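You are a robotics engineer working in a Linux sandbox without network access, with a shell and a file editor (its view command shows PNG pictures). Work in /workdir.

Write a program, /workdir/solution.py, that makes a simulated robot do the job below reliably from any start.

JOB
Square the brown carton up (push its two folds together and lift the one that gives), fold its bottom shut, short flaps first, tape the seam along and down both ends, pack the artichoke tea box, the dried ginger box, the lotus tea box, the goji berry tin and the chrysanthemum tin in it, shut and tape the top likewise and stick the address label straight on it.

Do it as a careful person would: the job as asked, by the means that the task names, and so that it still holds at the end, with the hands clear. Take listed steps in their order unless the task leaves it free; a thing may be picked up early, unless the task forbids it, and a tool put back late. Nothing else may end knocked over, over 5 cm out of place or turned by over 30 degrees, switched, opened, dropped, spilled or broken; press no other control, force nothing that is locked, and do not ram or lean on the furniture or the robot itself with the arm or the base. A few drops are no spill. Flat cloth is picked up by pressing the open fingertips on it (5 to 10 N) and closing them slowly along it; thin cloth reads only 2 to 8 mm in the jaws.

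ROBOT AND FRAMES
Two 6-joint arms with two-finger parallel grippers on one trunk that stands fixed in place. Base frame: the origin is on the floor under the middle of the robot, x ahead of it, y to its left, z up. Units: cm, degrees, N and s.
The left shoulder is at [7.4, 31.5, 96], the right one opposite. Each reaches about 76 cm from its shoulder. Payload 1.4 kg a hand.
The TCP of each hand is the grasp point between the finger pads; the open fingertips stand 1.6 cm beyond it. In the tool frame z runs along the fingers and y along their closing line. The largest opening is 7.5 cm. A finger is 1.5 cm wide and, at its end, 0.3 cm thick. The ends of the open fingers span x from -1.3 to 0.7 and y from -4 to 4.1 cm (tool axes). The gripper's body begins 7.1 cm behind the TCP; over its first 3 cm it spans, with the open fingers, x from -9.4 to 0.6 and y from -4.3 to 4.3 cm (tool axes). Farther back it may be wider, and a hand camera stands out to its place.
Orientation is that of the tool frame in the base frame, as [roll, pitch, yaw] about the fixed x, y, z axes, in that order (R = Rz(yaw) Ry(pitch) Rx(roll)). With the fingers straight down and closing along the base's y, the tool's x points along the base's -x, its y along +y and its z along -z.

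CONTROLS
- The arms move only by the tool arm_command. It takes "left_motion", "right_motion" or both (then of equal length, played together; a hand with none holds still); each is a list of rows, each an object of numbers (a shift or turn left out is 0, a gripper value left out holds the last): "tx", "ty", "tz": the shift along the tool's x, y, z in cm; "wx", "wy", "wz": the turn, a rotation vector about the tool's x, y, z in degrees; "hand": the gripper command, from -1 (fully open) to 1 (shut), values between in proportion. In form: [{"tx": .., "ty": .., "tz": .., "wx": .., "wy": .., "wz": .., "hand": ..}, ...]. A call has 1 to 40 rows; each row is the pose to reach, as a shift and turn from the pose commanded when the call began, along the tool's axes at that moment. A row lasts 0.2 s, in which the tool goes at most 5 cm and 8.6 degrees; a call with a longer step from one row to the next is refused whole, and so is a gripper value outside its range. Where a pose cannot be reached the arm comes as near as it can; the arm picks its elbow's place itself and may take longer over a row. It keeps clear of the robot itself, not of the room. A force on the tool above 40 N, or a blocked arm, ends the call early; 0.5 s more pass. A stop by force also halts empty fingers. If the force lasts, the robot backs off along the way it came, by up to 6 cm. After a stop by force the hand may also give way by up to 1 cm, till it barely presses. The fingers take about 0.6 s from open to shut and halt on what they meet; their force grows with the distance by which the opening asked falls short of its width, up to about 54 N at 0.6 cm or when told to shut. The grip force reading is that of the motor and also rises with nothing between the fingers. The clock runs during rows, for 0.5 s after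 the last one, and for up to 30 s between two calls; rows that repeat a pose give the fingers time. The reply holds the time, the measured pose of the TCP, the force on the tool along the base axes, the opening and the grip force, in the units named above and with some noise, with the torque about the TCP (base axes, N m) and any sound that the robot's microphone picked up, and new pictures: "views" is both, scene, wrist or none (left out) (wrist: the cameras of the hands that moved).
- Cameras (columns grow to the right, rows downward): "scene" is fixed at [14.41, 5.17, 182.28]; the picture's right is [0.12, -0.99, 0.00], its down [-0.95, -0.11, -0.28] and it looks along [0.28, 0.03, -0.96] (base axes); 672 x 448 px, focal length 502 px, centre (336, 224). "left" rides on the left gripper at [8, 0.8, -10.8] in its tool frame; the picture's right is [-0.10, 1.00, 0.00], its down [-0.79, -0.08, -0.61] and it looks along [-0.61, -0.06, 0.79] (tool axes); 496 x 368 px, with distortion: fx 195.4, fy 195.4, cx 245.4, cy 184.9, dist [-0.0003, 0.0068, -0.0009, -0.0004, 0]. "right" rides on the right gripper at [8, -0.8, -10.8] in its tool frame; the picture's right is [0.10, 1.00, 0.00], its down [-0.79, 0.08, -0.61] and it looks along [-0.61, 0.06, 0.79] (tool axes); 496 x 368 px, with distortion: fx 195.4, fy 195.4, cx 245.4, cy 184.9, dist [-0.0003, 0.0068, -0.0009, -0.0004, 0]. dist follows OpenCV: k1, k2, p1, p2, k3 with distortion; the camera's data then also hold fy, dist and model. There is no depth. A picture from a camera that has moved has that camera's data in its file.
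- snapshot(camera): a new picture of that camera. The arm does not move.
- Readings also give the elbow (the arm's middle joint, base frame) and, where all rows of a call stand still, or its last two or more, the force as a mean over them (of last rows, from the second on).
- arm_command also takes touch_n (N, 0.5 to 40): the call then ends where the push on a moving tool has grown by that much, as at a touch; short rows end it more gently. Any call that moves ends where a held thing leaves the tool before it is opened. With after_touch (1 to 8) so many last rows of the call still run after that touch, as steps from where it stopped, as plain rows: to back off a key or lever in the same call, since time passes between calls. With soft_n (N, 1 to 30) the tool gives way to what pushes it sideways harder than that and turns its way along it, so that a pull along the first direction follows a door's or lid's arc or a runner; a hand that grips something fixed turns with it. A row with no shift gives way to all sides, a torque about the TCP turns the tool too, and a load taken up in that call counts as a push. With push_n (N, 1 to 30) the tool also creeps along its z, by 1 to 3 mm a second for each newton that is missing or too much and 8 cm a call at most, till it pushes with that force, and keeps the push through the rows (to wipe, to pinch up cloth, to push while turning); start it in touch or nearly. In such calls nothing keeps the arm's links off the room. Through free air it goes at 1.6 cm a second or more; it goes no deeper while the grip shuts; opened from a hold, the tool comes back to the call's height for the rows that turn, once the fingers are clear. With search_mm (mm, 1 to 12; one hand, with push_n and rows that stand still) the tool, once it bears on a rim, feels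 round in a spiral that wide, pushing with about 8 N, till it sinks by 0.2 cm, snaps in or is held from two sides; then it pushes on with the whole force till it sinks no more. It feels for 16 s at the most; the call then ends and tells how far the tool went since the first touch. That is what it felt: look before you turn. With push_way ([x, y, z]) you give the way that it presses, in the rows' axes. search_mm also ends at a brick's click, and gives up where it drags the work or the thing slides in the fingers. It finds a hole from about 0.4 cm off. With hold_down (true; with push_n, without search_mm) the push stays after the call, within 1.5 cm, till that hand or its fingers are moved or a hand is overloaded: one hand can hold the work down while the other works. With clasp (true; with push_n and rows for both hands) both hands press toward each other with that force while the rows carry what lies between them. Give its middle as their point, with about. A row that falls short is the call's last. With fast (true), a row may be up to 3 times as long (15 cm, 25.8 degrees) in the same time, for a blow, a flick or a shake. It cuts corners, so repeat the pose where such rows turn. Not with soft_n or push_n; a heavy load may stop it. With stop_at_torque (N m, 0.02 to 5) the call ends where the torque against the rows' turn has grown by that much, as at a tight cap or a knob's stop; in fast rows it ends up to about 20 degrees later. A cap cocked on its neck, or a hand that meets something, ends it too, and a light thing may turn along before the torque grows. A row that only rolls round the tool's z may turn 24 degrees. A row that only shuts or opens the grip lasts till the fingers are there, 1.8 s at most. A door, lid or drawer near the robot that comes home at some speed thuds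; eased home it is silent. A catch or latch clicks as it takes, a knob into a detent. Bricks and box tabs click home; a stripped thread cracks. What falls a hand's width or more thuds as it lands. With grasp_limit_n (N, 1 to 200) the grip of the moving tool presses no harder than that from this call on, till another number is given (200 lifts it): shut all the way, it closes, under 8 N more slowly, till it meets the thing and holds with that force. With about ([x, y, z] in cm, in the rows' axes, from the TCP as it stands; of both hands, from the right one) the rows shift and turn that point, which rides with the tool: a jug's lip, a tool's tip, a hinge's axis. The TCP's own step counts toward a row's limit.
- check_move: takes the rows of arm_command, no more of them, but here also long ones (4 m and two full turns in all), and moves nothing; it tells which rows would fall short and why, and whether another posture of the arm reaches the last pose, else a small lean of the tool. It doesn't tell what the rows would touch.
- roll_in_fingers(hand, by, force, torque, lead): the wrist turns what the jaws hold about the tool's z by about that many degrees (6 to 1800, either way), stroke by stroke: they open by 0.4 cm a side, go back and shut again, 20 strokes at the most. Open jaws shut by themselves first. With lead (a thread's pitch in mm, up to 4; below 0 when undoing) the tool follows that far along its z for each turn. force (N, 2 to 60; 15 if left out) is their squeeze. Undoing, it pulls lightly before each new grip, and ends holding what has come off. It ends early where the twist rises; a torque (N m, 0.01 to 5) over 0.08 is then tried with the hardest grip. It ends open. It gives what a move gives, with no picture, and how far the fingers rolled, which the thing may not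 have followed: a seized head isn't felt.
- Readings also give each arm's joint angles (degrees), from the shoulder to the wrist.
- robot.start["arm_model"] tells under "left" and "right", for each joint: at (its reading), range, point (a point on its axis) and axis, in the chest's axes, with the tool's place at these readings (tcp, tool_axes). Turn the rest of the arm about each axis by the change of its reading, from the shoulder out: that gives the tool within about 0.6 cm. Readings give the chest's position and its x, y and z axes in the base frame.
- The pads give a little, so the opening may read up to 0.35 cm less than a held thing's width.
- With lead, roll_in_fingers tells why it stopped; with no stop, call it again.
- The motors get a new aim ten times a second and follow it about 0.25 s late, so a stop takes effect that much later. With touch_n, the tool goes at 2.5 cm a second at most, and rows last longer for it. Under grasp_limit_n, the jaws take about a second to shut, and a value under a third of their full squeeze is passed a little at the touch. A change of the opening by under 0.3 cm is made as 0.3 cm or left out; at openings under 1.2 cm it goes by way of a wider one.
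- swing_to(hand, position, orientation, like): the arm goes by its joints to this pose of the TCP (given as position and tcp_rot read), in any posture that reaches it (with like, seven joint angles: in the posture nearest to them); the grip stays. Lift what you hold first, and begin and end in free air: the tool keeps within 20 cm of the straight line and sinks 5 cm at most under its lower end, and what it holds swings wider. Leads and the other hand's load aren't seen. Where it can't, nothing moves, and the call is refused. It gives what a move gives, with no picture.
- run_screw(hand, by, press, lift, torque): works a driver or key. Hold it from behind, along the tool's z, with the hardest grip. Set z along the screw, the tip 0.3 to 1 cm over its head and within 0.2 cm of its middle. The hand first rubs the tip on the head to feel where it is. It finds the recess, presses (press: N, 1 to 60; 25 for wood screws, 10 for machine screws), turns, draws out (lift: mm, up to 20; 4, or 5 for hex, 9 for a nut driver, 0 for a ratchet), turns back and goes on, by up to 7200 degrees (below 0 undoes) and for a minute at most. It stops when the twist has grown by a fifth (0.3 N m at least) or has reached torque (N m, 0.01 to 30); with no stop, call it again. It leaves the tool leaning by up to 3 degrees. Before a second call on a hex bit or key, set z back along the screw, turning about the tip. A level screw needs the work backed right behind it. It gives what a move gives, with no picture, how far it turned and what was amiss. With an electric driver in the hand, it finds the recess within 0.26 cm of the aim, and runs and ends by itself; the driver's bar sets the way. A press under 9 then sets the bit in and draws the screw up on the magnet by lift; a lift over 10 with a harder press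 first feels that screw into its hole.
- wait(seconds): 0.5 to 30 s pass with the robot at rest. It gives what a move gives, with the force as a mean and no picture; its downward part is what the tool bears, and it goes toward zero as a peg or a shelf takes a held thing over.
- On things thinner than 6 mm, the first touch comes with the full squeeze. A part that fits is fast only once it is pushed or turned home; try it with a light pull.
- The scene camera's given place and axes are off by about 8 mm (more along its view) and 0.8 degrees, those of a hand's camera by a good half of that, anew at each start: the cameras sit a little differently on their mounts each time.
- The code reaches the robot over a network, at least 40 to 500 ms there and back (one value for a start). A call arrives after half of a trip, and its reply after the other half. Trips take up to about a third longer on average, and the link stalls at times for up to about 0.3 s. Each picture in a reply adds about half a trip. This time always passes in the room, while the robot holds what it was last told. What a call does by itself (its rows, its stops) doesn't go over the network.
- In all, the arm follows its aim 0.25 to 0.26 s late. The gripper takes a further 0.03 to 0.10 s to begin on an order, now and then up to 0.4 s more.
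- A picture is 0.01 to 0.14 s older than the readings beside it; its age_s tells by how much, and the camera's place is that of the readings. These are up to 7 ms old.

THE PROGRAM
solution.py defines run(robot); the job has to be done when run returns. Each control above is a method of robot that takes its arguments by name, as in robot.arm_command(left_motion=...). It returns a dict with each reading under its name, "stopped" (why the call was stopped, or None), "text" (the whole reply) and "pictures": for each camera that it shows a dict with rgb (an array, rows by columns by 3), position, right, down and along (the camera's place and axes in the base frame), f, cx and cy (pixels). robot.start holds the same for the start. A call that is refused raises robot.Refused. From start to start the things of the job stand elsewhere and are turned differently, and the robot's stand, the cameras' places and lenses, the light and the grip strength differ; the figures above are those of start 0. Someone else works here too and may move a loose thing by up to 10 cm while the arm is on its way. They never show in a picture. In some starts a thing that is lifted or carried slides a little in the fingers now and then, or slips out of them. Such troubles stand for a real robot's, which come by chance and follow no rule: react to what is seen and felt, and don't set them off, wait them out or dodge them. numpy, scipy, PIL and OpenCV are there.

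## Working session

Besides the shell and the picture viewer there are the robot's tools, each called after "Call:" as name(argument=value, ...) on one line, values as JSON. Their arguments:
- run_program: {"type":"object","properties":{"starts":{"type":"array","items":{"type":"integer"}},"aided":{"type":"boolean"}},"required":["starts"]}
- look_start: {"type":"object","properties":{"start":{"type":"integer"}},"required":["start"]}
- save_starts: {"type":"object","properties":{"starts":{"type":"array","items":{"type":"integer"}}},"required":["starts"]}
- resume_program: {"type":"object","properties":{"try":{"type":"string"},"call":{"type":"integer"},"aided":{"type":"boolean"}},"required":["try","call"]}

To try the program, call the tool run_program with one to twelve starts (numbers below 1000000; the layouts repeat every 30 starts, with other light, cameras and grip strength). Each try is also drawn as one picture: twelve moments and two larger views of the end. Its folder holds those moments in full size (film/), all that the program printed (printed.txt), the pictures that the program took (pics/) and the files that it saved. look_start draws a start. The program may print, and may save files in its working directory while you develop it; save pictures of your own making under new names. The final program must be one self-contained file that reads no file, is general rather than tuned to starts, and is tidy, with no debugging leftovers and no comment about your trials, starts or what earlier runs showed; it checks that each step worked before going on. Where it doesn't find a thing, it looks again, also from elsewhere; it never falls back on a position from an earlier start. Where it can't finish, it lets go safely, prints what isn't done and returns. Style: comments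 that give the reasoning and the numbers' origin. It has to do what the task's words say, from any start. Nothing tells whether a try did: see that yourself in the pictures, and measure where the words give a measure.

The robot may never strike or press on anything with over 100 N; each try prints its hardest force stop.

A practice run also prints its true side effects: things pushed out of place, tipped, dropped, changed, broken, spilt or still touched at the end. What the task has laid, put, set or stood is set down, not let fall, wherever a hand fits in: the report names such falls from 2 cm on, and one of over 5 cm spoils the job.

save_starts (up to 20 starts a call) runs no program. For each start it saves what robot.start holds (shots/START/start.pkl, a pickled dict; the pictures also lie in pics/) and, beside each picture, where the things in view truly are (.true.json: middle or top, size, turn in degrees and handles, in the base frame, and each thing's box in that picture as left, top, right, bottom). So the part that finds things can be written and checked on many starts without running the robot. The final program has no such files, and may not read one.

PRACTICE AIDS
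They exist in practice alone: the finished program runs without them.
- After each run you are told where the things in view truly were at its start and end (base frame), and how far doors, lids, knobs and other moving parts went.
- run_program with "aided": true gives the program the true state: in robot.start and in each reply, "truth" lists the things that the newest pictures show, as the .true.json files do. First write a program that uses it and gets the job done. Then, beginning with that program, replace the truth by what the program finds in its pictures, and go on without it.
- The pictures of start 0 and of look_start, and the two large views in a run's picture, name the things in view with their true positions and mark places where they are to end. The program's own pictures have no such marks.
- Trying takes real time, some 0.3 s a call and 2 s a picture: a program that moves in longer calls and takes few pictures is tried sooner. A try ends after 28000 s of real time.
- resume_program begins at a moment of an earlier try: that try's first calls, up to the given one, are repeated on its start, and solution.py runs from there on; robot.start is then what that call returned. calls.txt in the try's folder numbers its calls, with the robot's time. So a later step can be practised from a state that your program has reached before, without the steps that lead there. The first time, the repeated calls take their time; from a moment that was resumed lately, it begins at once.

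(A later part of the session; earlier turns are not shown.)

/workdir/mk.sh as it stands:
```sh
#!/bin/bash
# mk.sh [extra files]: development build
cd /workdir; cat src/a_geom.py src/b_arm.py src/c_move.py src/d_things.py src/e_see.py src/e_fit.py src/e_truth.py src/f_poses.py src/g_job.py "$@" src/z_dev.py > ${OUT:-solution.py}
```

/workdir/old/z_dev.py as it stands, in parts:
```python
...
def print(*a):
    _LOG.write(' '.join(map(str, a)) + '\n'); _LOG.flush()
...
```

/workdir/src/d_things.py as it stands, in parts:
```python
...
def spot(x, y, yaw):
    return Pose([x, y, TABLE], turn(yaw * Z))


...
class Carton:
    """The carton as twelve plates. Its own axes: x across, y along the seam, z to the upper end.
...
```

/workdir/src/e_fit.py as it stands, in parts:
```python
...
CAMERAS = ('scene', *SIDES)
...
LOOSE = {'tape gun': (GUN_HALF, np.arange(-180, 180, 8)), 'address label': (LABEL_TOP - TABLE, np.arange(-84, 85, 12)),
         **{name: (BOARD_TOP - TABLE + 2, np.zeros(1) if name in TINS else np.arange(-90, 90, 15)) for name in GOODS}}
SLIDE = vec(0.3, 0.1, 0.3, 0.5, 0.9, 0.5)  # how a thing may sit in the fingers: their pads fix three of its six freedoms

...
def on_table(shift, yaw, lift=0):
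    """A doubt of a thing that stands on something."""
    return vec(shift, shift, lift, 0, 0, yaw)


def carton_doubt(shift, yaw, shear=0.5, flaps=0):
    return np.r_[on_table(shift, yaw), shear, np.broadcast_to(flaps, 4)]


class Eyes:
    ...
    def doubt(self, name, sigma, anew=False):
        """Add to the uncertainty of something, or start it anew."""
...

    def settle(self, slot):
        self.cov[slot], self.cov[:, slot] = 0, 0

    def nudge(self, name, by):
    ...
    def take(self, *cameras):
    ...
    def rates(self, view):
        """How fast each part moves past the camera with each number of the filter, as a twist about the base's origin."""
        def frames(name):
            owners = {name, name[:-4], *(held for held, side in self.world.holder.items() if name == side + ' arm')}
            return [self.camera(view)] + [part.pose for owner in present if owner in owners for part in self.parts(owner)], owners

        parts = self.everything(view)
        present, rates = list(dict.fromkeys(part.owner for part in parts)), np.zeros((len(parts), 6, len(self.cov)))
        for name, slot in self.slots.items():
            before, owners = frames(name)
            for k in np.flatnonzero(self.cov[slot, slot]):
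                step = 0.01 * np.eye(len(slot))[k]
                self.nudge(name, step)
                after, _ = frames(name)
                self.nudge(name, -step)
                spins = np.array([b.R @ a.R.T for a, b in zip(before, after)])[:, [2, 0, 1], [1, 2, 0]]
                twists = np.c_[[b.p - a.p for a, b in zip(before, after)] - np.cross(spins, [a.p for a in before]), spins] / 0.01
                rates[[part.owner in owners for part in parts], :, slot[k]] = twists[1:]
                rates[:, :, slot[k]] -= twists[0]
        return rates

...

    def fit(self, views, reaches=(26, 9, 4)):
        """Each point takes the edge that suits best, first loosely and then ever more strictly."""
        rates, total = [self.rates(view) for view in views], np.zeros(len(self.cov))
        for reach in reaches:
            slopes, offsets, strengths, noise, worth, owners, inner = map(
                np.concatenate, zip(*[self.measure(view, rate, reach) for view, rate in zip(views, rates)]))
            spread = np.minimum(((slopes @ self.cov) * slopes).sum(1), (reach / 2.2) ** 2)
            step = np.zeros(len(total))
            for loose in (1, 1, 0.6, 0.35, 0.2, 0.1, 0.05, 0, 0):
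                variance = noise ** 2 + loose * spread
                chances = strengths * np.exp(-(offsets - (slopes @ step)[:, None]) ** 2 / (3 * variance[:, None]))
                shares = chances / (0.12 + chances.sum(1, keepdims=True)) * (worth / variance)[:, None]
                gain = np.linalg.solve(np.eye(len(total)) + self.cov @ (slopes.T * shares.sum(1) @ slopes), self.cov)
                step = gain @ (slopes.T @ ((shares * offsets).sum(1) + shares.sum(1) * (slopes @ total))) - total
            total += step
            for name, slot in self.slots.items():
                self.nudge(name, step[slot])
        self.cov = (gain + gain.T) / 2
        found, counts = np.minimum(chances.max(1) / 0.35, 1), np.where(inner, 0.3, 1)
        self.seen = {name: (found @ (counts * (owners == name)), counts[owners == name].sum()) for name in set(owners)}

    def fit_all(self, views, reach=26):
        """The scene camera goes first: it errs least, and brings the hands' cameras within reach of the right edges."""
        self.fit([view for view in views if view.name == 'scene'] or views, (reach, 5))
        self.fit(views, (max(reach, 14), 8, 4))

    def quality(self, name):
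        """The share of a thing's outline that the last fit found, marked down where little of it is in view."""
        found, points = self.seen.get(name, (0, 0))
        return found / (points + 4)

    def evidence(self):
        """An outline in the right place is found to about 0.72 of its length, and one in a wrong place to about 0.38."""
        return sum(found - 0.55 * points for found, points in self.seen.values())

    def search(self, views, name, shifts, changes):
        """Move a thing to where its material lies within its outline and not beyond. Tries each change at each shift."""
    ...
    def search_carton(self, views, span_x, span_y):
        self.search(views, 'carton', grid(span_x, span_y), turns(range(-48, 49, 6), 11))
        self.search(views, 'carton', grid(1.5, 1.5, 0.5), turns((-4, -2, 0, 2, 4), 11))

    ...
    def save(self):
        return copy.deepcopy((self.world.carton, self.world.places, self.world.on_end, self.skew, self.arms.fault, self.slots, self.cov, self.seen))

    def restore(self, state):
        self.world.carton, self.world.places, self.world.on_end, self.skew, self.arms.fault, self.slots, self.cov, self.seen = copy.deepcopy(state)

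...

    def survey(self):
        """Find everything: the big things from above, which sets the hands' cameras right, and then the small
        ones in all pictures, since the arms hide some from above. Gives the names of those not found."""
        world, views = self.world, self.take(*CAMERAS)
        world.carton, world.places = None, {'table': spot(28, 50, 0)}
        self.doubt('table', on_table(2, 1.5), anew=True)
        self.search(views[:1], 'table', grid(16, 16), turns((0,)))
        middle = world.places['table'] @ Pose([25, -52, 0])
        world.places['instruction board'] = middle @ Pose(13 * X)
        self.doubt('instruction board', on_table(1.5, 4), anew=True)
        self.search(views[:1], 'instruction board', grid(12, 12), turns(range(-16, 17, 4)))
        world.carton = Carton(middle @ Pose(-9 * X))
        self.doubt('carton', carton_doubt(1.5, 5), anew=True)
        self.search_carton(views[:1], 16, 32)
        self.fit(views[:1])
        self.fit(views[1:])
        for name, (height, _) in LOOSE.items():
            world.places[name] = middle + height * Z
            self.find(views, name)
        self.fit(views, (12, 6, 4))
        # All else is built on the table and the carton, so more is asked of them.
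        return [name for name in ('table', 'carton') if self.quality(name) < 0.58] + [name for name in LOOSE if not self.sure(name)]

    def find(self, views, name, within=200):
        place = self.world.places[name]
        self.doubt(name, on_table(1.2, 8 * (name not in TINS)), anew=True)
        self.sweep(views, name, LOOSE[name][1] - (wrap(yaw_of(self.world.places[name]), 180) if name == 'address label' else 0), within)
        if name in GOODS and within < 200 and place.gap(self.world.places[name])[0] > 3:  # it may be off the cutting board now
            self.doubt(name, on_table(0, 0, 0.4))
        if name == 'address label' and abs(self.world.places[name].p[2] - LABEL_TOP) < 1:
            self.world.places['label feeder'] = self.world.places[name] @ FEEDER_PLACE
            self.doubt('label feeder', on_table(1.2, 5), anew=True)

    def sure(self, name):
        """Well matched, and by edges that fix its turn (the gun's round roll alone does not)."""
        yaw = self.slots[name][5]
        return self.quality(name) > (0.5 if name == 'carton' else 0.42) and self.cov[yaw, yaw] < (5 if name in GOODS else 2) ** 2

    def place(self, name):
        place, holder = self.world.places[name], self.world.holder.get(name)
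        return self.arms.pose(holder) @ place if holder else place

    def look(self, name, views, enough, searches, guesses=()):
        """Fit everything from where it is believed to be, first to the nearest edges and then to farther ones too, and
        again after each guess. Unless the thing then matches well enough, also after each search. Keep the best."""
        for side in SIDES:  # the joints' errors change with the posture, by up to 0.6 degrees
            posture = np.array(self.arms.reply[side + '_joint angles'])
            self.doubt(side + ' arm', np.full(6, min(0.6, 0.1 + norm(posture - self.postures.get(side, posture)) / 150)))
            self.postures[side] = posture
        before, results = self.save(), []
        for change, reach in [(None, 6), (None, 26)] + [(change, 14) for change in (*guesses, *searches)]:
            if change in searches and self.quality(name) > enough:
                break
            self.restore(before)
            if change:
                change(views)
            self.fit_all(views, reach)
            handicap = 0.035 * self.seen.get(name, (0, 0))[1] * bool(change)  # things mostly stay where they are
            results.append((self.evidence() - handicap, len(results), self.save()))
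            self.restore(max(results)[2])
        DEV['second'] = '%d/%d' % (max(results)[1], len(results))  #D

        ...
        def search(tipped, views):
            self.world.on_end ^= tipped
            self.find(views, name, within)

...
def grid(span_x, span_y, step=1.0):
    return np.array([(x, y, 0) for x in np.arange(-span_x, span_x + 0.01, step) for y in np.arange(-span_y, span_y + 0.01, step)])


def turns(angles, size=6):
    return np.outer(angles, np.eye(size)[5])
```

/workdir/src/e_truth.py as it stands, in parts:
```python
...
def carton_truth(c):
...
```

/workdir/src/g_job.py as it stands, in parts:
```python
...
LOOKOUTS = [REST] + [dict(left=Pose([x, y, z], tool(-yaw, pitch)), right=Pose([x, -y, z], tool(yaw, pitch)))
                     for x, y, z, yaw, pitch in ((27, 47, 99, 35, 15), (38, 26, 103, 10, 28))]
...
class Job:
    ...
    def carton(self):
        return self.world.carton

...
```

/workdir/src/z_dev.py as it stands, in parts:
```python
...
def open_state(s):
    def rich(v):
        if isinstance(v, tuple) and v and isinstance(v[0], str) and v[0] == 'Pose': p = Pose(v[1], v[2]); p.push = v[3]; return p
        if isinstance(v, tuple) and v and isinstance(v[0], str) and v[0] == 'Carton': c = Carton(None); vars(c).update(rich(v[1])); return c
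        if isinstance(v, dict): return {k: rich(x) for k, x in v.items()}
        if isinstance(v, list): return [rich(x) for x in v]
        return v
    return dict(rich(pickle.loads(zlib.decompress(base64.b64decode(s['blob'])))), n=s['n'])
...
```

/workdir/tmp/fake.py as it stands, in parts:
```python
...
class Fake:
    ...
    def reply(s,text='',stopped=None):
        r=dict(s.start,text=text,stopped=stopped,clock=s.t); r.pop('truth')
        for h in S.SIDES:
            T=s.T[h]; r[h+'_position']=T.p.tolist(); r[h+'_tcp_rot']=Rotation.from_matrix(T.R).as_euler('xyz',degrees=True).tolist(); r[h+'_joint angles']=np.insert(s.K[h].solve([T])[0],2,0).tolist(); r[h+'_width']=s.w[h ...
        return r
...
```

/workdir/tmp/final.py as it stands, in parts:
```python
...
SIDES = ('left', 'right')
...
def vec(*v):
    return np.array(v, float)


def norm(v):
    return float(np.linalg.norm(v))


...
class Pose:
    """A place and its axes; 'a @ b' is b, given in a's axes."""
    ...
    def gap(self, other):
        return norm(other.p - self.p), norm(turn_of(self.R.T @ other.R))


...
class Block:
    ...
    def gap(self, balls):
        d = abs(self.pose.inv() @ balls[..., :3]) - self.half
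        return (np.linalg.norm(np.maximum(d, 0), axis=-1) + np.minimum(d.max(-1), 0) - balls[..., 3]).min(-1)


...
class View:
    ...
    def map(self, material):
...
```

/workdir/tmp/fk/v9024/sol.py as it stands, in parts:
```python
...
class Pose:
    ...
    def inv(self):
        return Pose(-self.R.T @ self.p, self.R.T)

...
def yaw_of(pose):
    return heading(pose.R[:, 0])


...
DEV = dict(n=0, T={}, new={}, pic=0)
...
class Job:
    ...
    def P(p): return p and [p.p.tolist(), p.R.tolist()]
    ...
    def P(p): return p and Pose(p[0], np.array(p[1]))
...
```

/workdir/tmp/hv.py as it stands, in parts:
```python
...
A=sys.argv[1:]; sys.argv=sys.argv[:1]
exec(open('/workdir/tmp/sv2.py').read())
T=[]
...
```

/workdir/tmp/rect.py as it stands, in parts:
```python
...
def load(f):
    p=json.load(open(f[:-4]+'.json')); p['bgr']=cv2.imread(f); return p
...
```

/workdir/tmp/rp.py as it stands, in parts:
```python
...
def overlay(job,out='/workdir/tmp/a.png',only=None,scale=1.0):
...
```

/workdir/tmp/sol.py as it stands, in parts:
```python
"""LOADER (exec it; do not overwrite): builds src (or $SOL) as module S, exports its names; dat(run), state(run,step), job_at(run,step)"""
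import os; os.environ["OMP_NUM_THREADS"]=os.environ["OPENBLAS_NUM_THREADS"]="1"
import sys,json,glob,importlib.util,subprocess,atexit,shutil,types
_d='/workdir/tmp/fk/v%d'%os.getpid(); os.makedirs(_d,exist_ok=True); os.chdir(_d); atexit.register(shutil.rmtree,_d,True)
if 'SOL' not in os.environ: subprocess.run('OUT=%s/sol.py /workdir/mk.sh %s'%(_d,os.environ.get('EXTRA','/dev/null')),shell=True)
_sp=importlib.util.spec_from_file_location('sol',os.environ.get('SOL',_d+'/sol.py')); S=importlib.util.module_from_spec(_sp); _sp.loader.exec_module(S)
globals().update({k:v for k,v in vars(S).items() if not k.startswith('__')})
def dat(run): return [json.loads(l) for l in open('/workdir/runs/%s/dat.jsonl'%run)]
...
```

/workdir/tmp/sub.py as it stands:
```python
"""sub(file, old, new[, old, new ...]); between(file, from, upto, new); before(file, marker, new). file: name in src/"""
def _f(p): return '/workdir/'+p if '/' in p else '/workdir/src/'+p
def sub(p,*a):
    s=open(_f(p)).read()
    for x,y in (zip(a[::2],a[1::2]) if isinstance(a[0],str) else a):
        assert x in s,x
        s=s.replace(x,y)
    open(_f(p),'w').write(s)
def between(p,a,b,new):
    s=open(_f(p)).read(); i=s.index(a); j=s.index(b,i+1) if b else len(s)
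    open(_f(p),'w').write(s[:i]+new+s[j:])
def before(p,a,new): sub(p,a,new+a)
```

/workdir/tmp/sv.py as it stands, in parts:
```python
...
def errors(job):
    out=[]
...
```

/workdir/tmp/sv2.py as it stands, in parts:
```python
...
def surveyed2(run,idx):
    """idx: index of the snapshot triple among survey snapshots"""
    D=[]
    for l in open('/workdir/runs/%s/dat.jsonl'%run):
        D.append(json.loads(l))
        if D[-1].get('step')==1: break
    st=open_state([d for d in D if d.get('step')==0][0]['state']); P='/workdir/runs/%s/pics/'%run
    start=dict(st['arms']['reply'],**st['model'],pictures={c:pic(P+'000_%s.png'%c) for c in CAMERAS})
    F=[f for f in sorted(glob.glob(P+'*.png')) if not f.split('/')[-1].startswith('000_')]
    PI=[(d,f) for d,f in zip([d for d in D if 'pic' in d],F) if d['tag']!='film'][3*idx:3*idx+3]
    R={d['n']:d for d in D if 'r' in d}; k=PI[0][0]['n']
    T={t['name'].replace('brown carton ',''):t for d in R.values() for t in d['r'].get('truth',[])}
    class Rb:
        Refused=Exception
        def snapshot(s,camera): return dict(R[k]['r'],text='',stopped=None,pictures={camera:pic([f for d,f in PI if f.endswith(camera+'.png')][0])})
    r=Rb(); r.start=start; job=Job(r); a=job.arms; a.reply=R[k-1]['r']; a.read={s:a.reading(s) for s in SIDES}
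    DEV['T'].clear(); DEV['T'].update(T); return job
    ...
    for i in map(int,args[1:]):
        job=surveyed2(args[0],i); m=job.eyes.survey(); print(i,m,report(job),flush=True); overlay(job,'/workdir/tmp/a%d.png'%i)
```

View /workdir/tmp/v.png

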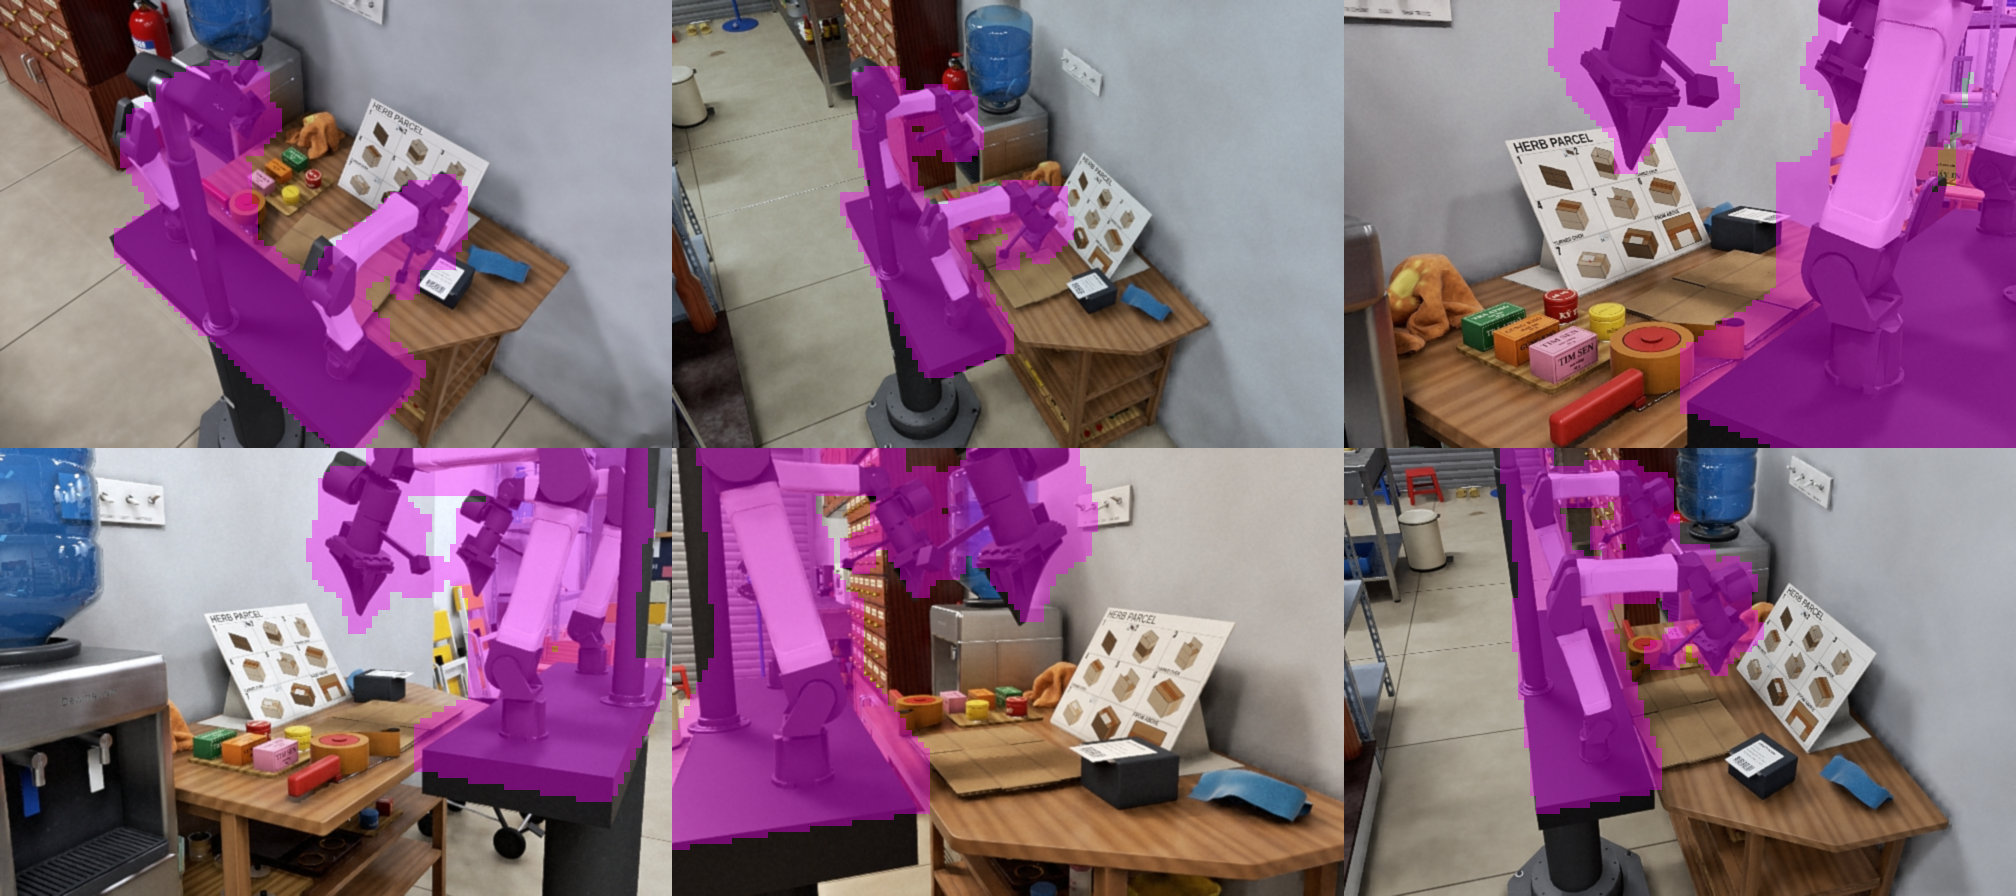

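```bash
cd /workdir; python3 - <<'P'
import sys; sys.path.insert(0,'/workdir/tmp')
from sub import *
sub('e_fit.py',
'''    def fit(self, views, reaches=(26, 9, 4)):
        """Each point takes the edge that suits best, first loosely and then ever more strictly."""
        rates, total = [self.rates(view) for view in views], np.zeros(len(self.cov))
''','''    def nudge_all(self, step):
        for name, slot in self.slots.items():
            self.nudge(name, step[slot])

    def fit(self, views, reaches=(26, 9, 4), start=0):
        """Each point takes the edge that suits best, first loosely and then ever more strictly."""
        total = np.zeros(len(self.cov)) + start
        self.nudge_all(total)
        rates = [self.rates(view) for view in views]
''',
'''            for name, slot in self.slots.items():
                self.nudge(name, step[slot])
        self.cov = (gain''','''            self.nudge_all(step)
        self.cov = (gain''')
before('e_fit.py','    def quality(self, name):','''    def best_of(self, ways, enough):
        """Try each way to fit from the present state, until one is good enough, and keep the one with the most evidence."""
        before, results = self.save(), []
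        for way in ways:
            self.restore(before)
            way()
            results.append((self.evidence(), len(results), self.save()))
            self.restore(max(results)[2])
            if enough():
                return

    def align(self, view):
        """A camera that is not yet set right may catch the wrong edges, so start from several guesses within the doubt."""
        starts = [0, *self.arms.dice.multivariate_normal(np.zeros(len(self.cov)), self.cov, DRAWS, check_valid='ignore')]
        self.best_of([functools.partial(self.fit, [view], start=start) for start in starts], lambda: self.quality(*BIG) > ALIGNED)

''')
sub('e_fit.py','''    def quality(self, name):
        """The share of a thing's outline that the last fit found, marked down where little of it is in view."""
        found, points = self.seen.get(name, (0, 0))
''','''    def quality(self, *names):
        """The share of things' outlines that the last fit found, marked down where little of them is in view."""
        found, points = np.sum([self.seen.get(name, (0, 0)) for name in names], axis=0)
''',
"SLIDE = vec(","BIG = ('table', 'carton')\nDRAWS, ALIGNED, WIDE_PRIOR, LEAD, GOODQ = 8, 0.72, 3, (0, 1, 2), 0.7\nSLIDE = vec(")
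between('e_fit.py','    def survey(self):','    def find(self, views','''    def survey(self, missing):
        """Find the big things, which sets the cameras right, and then the small ones. Gives the names of those still missing."""
        views, before = self.take(*CAMERAS), self.save()
        if 'table' in missing:
            self.best_of([functools.partial(self.find_big, views, views[k]) for k in LEAD], lambda: min(map(self.quality, BIG)) > GOODQ)
            if min(map(self.quality, BIG)) < 0.58:  # all else is built on them, so more is asked of them
                DEV['failed'] = self.save()  #D
                self.restore(before)
                return missing
        else:
            self.doubt_arms()
            self.fit_all(views, 14)
        missing = [name for name in missing if name in LOOSE]
        for name in missing:
            self.world.places[name] = self.world.places['table'] @ Pose([25, -52, LOOSE[name][0]])
            self.find(views, name)
        self.fit(views, (12, 6, 4))
        return [name for name in missing if not self.sure(name)]

    def find_big(self, views, leader):
        """In one picture, since the cameras do not yet agree. The scene camera may stand far off or low, so any may lead."""
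        world = self.world
        world.places['table'] = spot(28, 50, 0)
        self.doubt('table', on_table(2 * WIDE_PRIOR, 1.5), anew=True)
        self.search([leader], 'table', grid(16, 16), turns((0,)))
        middle = world.places['table'] @ Pose([25, -52, 0])
        world.places['instruction board'] = middle @ Pose(13 * X)
        self.doubt('instruction board', on_table(1.5 * WIDE_PRIOR, 4), anew=True)
        self.search([leader], 'instruction board', grid(12, 12), turns(range(-16, 17, 4)))
        world.carton = Carton(middle @ Pose(-9 * X))
        self.doubt('carton', carton_doubt(1.5 * WIDE_PRIOR, 5), anew=True)
        self.search_carton([leader], 16, 32)
        self.fit([leader])
        for view in views[::-1]:
            if view is not leader:
                self.align(view)
        self.fit(views, (8, 4))

''')
sub('e_fit.py','''        for side in SIDES:  # the joints' errors change with the posture, by up to 0.6 degrees
            posture = np.array(self.arms.reply[side + '_joint angles'])
            self.doubt(side + ' arm', np.full(6, min(0.6, 0.1 + norm(posture - self.postures.get(side, posture)) / 150)))
            self.postures[side] = posture
''','''        self.doubt_arms()
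''')
before('e_fit.py','    def settle(self, slot):','''    def doubt_arms(self):
        """The joints' errors change with the posture, by up to 0.6 degrees."""
        for side in SIDES:
            posture = np.array(self.arms.reply[side + '_joint angles'])
            self.doubt(side + ' arm', np.full(6, min(0.6, 0.1 + norm(posture - self.postures.get(side, posture)) / 150)))
            self.postures[side] = posture

''')
P
cat > tmp/sv3.py <<'P'
"""python3 tmp/sv3.py 'GLOB' LOOKOUTS(e.g. 012) [v]; env SET='DRAWS=4;...'"""
import sys
A=sys.argv[1:]; sys.argv=sys.argv[:1]
exec(open('/workdir/tmp/sv2.py').read())
exec(os.environ.get('SET',''),vars(S))
def terr(job):
    c=carton_truth(job.carton).place; d=job.carton.place.gap(c)
    return d
if A:
  for run in [os.path.basename(f) for g in A[0].split() for f in sorted(glob.glob('/workdir/runs/'+g))]:
    o=run[-8:].replace('start','').ljust(5)
    for i in map(int,A[1]):
        try: job=surveyed2(run,i)
        except IndexError: o+=' -'; continue
        t0=time.process_time()
        m=job.eyes.survey([*BIG,*LOOSE])
        if 'table' in m: job.eyes.restore(DEV['failed'])
        e=job.eyes; d=terr(job); w=errors(job) if 'table' not in m else []; w=[x for x in w if not any(x.startswith(n[:7]) for n in m)]
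        if A[2:]: print(run,i,m,w,'%.0fs'%(time.process_time()-t0),flush=True); overlay(job,'/workdir/tmp/a%d.png'%i)
        o+=' | %s %.2f %.2f d%.1f/%.0f%s %.0fs'%('OK ' if not m else 'big' if m[0] in('table','carton') else 'm%d%s'%(len(m),m[0][0]),e.quality('table'),e.quality('carton'),*d,' W%d'%len(w) if w else '',time.process_time()-t0)
    print(o,flush=True)
P
cat > tmp/sv3.sh <<'P'
cd /workdir; (python3 tmp/sv3.py '071_start4* 071_start6[1-3]*' $1 > tmp/o1.txt 2>&1 & python3 tmp/sv3.py '071_start6[4-9]* 071_start7*' $1 > tmp/o2.txt 2>&1; wait); cat tmp/o1.txt tmp/o2.txt; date
P
bash tmp/sv3.sh 0234
```

```text
498   | OK  0.66 0.61 d0.2/3 8s | m1t 0.75 0.77 d0.7/0 3s | OK  0.74 0.75 d0.3/1 4s | OK  0.72 0.82 d0.8/0 7s
613   | OK  0.81 0.81 d0.8/0 8s | m1t 0.82 0.83 d0.5/1 5s | m1t 0.80 0.81 d0.7/1 3s | m1t 0.82 0.86 d0.5/0 5s
625   | OK  0.79 0.78 d0.7/1 4s | m1t 0.84 0.78 d1.2/0 3s | OK  0.87 0.78 d1.2/1 3s | OK  0.88 0.75 d0.9/1 4s
628   | OK  0.70 0.72 d0.9/1 W1 8s | m1t 0.70 0.75 d0.5/0 7s | big 0.48 0.60 d0.9/0 6s | OK  0.87 0.77 d1.8/2 W3 3s
632   | OK  0.85 0.76 d0.4/0 4s | m1t 0.75 0.82 d0.3/0 W1 3s | OK  0.78 0.76 d0.3/0 W1 3s | OK  0.85 0.79 d0.1/0 W2 3s
633   | OK  0.74 0.73 d0.6/0 8s | big 0.52 0.82 d0.3/0 4s | big 0.47 0.77 d0.2/0 5s | OK  0.79 0.82 d0.2/0 5s
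667   | OK  0.78 0.76 d0.6/1 4s | OK  0.84 0.78 d0.7/0 3s | m1t 0.79 0.76 d0.4/0 W1 3s | m1t 0.88 0.78 d0.5/0 3s
672   | big 0.55 0.42 d5.6/1 6s | OK  0.62 0.79 d1.0/1 8s | OK  0.69 0.77 d0.7/1 8s | OK  0.76 0.81 d0.8/1 6s
676   | big 0.55 0.71 d1.1/0 6s | m1t 0.88 0.76 d0.7/0 5s | m1t 0.88 0.77 d0.7/0 3s | m1t 0.87 0.79 d0.5/0 4s
682   | OK  0.78 0.77 d1.0/0 4s | OK  0.74 0.73 d0.3/0 W1 7s | m1t 0.78 0.77 d0.6/0 4s | m1t 0.79 0.78 d0.4/0 4s
696   | OK  0.81 0.79 d0.8/0 3s | m4t 0.78 0.81 d0.6/0 7s | m2t 0.81 0.75 d0.6/1 8s | m1t 0.77 0.79 d0.7/1 7s
727   | OK  0.83 0.76 d0.5/0 6s | OK  0.79 0.78 d0.6/0 3s | m1t 0.76 0.76 d0.2/0 3s | m1t 0.83 0.80 d0.2/0 3s
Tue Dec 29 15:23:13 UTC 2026
```

```bash
cd /workdir; (python3 tmp/sv3.py '071_start632' 234 v; python3 tmp/sv3.py '071_start667' 3 v; python3 tmp/sv3.py '071_start682' 2 v; python3 tmp/sv3.py '071_start696' 2 v;  python3 tmp/sv3.py '071_start672' 0 v; cp tmp/a0.png tmp/b0.png; python3 tmp/sv3.py '071_start628' 04 v) | grep -v '|' | cut -c1-250; python3 -c "
import cv2,numpy as np
cv2.imwrite('tmp/v.png',np.vstack([cv2.imread('tmp/%s.png'%i) for i in ('a0','a4','b0')]))"
```

```text
071_start632 2 ['tape gun'] ['lotus t (-1.1 -1.5 89.6)'] 3s
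071_start632 3 [] ['tape gu (-13.9 -2.3 -74.5)'] 3s
071_start632 4 [] ['tape gu (-16.0 -4.7 -89.3)', 'lotus t (-1.1 -1.8 85.6)'] 3s
071_start667 3 ['tape gun'] ['lotus t (1.9 -2.1 89.4)'] 3s
071_start682 2 [] ['tape gu (5.6 -13.3 80.2)'] 7s
071_start696 2 ['tape gun', 'lotus tea box', 'goji berry tin', 'chrysanthemum tin'] [] 7s
071_start672 0 ['table', 'carton', 'tape gun', 'address label', 'artichoke tea box', 'dried ginger box', 'lotus tea box', 'goji berry tin', 'chrysanthemum tin'] [] 6s
071_start628 0 [] ['dried g (0.6 0.5 69.1)'] 8s
071_start628 4 [] ['articho (1.4 -2.6 -0.2)', 'dried g (1.3 -2.3 1.3)', 'goji be (1.0 -2.4 -86.0)'] 3s
```

View /workdir/tmp/v.png

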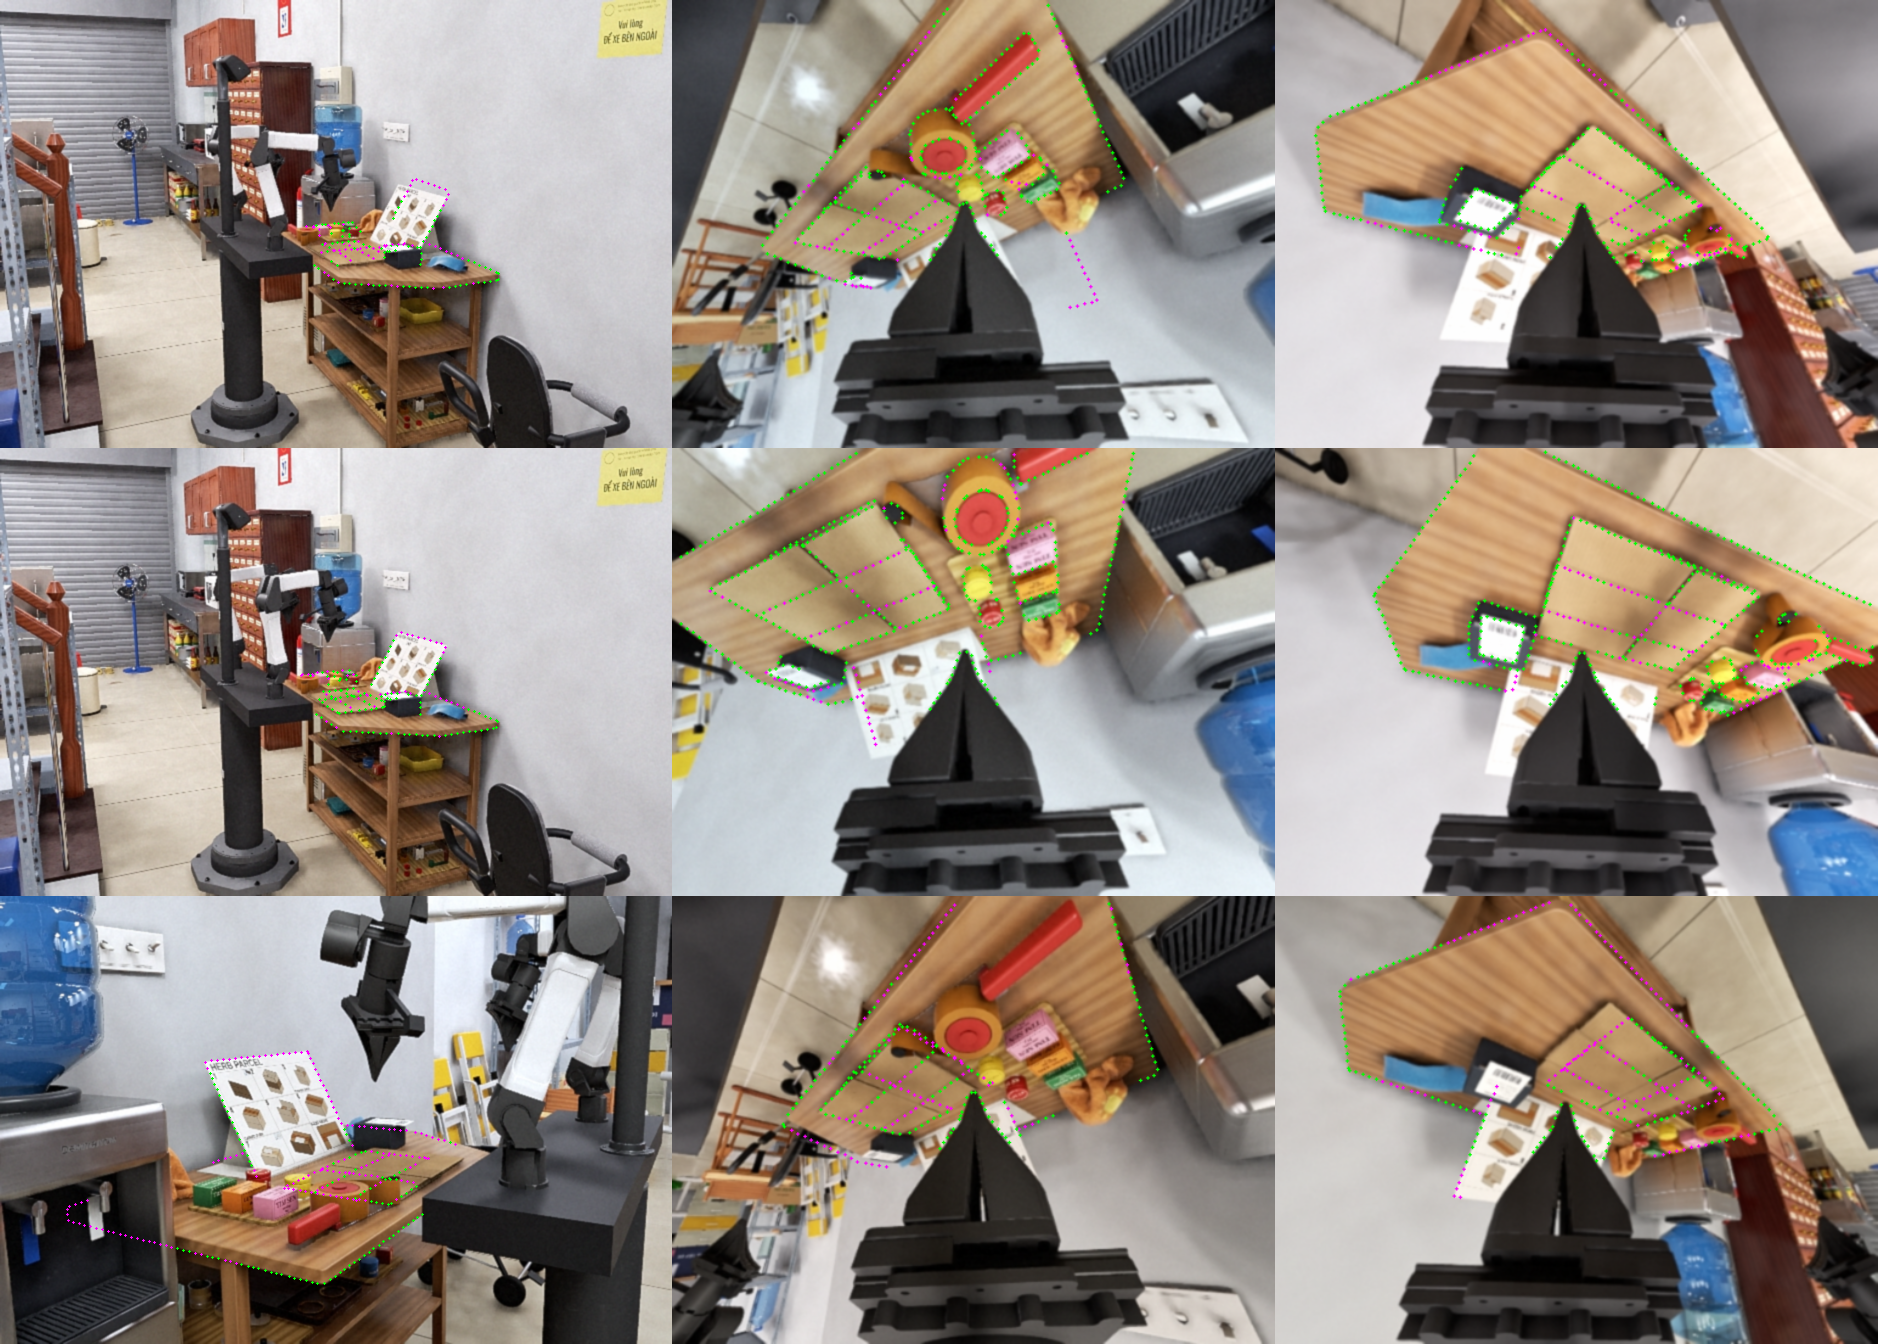

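```bash
cd /workdir; cat > tmp/bd.py <<'P'
exec(open('/workdir/tmp/sol.py').read())
rows={}
for f in sorted(glob.glob('/workdir/runs/0[56]*_start*/dat.jsonl')):
    run=f.split('/')[-2]; st=int(run.split('start')[1])
    for l in open(f):
        if l.startswith('{"step": 1,'):
            s=open_state(json.loads(l)['state']); P=s['world']['places']
            if 'instruction board' in P:
                b=P['table'].inv()@P['instruction board']; c=P['table'].inv()@s['world']['carton'].place
                rows.setdefault(st%30,[]).append([*b.p[:2],yaw_of(b),*P['table'].p[:2],yaw_of(P['table']),*c.p[:2],yaw_of(c)])
            break
for k in sorted(rows): r=np.array(rows[k]); print(k,len(r),np.median(r,0).round(1),'spread',np.ptp(r[:,:3],axis=0).round(1))
P
python3 tmp/bd.py; grep -o '"name": "[^"]*"' shots/628/pics/000_scene.true.json | sort -u | tr '\n' ' '; python3 - <<'P'
import json
for t in json.load(open('/workdir/shots/672/pics/000_scene.true.json')):
    if isinstance(t,dict) and ('cooler' in t['name'] or 'board' in t['name']): print(t)
P
```

```text
0 2 [ 37.8 -56.6  -0.9  30.9  52.7  -0.2  16.4 -56.5  11.3] spread [0.  0.  0.1]
1 2 [ 36.8 -56.4  -6.7  25.7  52.7  -0.4  13.9 -55.4  15.4] spread [0.  0.  0.1]
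2 3 [ 38.5 -55.    0.   24.3  47.6   0.6  16.9 -54.    0.1] spread [0.1 0.1 0.2]
3 2 [ 38.4 -55.   -0.2  25.4  47.8  -0.2  17.  -54.    0. ] spread [0.  0.  0.1]
4 1 [ 38.4 -54.9  -0.2  22.1  47.   -0.8  14.4 -54.5   7.9] spread [0. 0. 0.]
5 2 [ 37.6 -58.7   2.4  25.1  53.    0.5  14.6 -56.2   9.8] spread [0.1 0.  0. ]
6 1 [ 37.1 -55.6  -0.8  19.9  57.6   0.3  16.6 -57.7   6.7] spread [0. 0. 0.]
7 3 [ 37.2 -55.6   5.3  20.   47.7  -0.2  12.  -54.5   5.9] spread [0.1 0.1 0.1]
8 2 [ 38.5 -54.9  -0.1  30.7  52.4  -0.4  17.  -54.    0. ] spread [0.  0.1 0. ]
9 3 [ 36.8 -56.6  -0.8  31.   47.4  -0.2  14.  -55.9  11.8] spread [0.2 0.1 0.2]
10 3 [ 38.5 -55.1  -0.1  30.6  52.5  -0.3  17.  -54.1  -0.1] spread [0.1 0.1 0.1]
11 1 [ 36.8 -57.4   2.4  30.   57.6  -0.   15.7 -54.8   9.2] spread [0. 0. 0.]
12 3 [ 38.4 -55.   -0.1  30.4  47.3   0.2  16.9 -53.9  -0.1] spread [0.5 0.1 0.7]
13 2 [ 38.4 -55.   -0.1  20.6  52.7  -0.2  12.7 -55.1   7.3] spread [0.1 0.  0.1]
14 4 [ 38.1 -55.9  -2.6  30.4  52.2  -0.4  11.8 -55.5   2.4] spread [0.1 0.1 0.1]
15 1 [ 36.5 -54.2   0.8  24.7  47.8   0.7  15.5 -54.6   6.2] spread [0. 0. 0.]
16 2 [ 38.5 -55.   -0.1  30.7  57.8   0.3  17.  -54.    0.1] spread [0. 0. 0.]
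17 1 [ 37.  -57.2   2.8  24.9  42.9   0.3  17.2 -53.2   2.2] spread [0. 0. 0.]
18 6 [ 36.5 -54.2  -2.8  35.9  47.8  -0.2  14.3 -56.    5. ] spread [0.2 0.3 0.5]
19 2 [ 38.5 -55.    0.1  30.6  47.3  -0.2  12.9 -55.    9. ] spread [0.  0.1 0.1]
20 1 [ 36.8 -54.4  -0.1  25.8  47.6  -0.1  15.7 -57.7   2. ] spread [0. 0. 0.]
21 1 [ 36.9 -58.7   4.3  20.8  52.6  -0.1  17.3 -55.9   5.6] spread [0. 0. 0.]
22 1 [ 38.5 -55.   -0.2  26.   57.5  -0.2  17.  -54.1  -0.1] spread [0. 0. 0.]
23 3 [ 38.8 -58.7   1.3  26.3  47.2  -0.8  17.9 -54.8  15.6] spread [0.  0.1 0.2]
24 1 [ 37.9 -46.9   0.7  30.1  47.7  -0.3  10.7 -54.4  -3.5] spread [0. 0. 0.]
25 1 [ 36.5 -55.4   2.2  30.3  47.1  -0.4  18.2 -56.3  18.8] spread [0. 0. 0.]
26 1 [ 38.5 -55.1  -0.   30.3  47.5  -0.   17.  -54.   -0.1] spread [0. 0. 0.]
27 1 [ 38.4 -55.   -0.2  30.4  47.5  -0.1  17.  -54.1  -0.1] spread [0. 0. 0.]
28 2 [ 38.5 -55.    0.   31.1  47.1  -1.   17.  -54.1   0. ] spread [0.  0.1 0.2]
29 2 [ 38.5 -55.    0.   30.5  47.8   0.2  17.  -54.   -0. ] spread [0.1 0.  0. ]
"name": "address label" "name": "artichoke tea box" "name": "brown carton back bottom flap" "name": "brown carton back top flap" "name": "brown carton back wall" "name": "brown carton inside" "name": "brown carton right bottom flap" "name": "brown carton" "name": "chrysanthemum tin" "name": "dried ginger box" "name": "goji berry tin" "name": "label feeder" "name": "lotus tea box" "name": "red tape gun" "name": "water cooler cold paddle" "name": "water cooler cool paddle" 
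```

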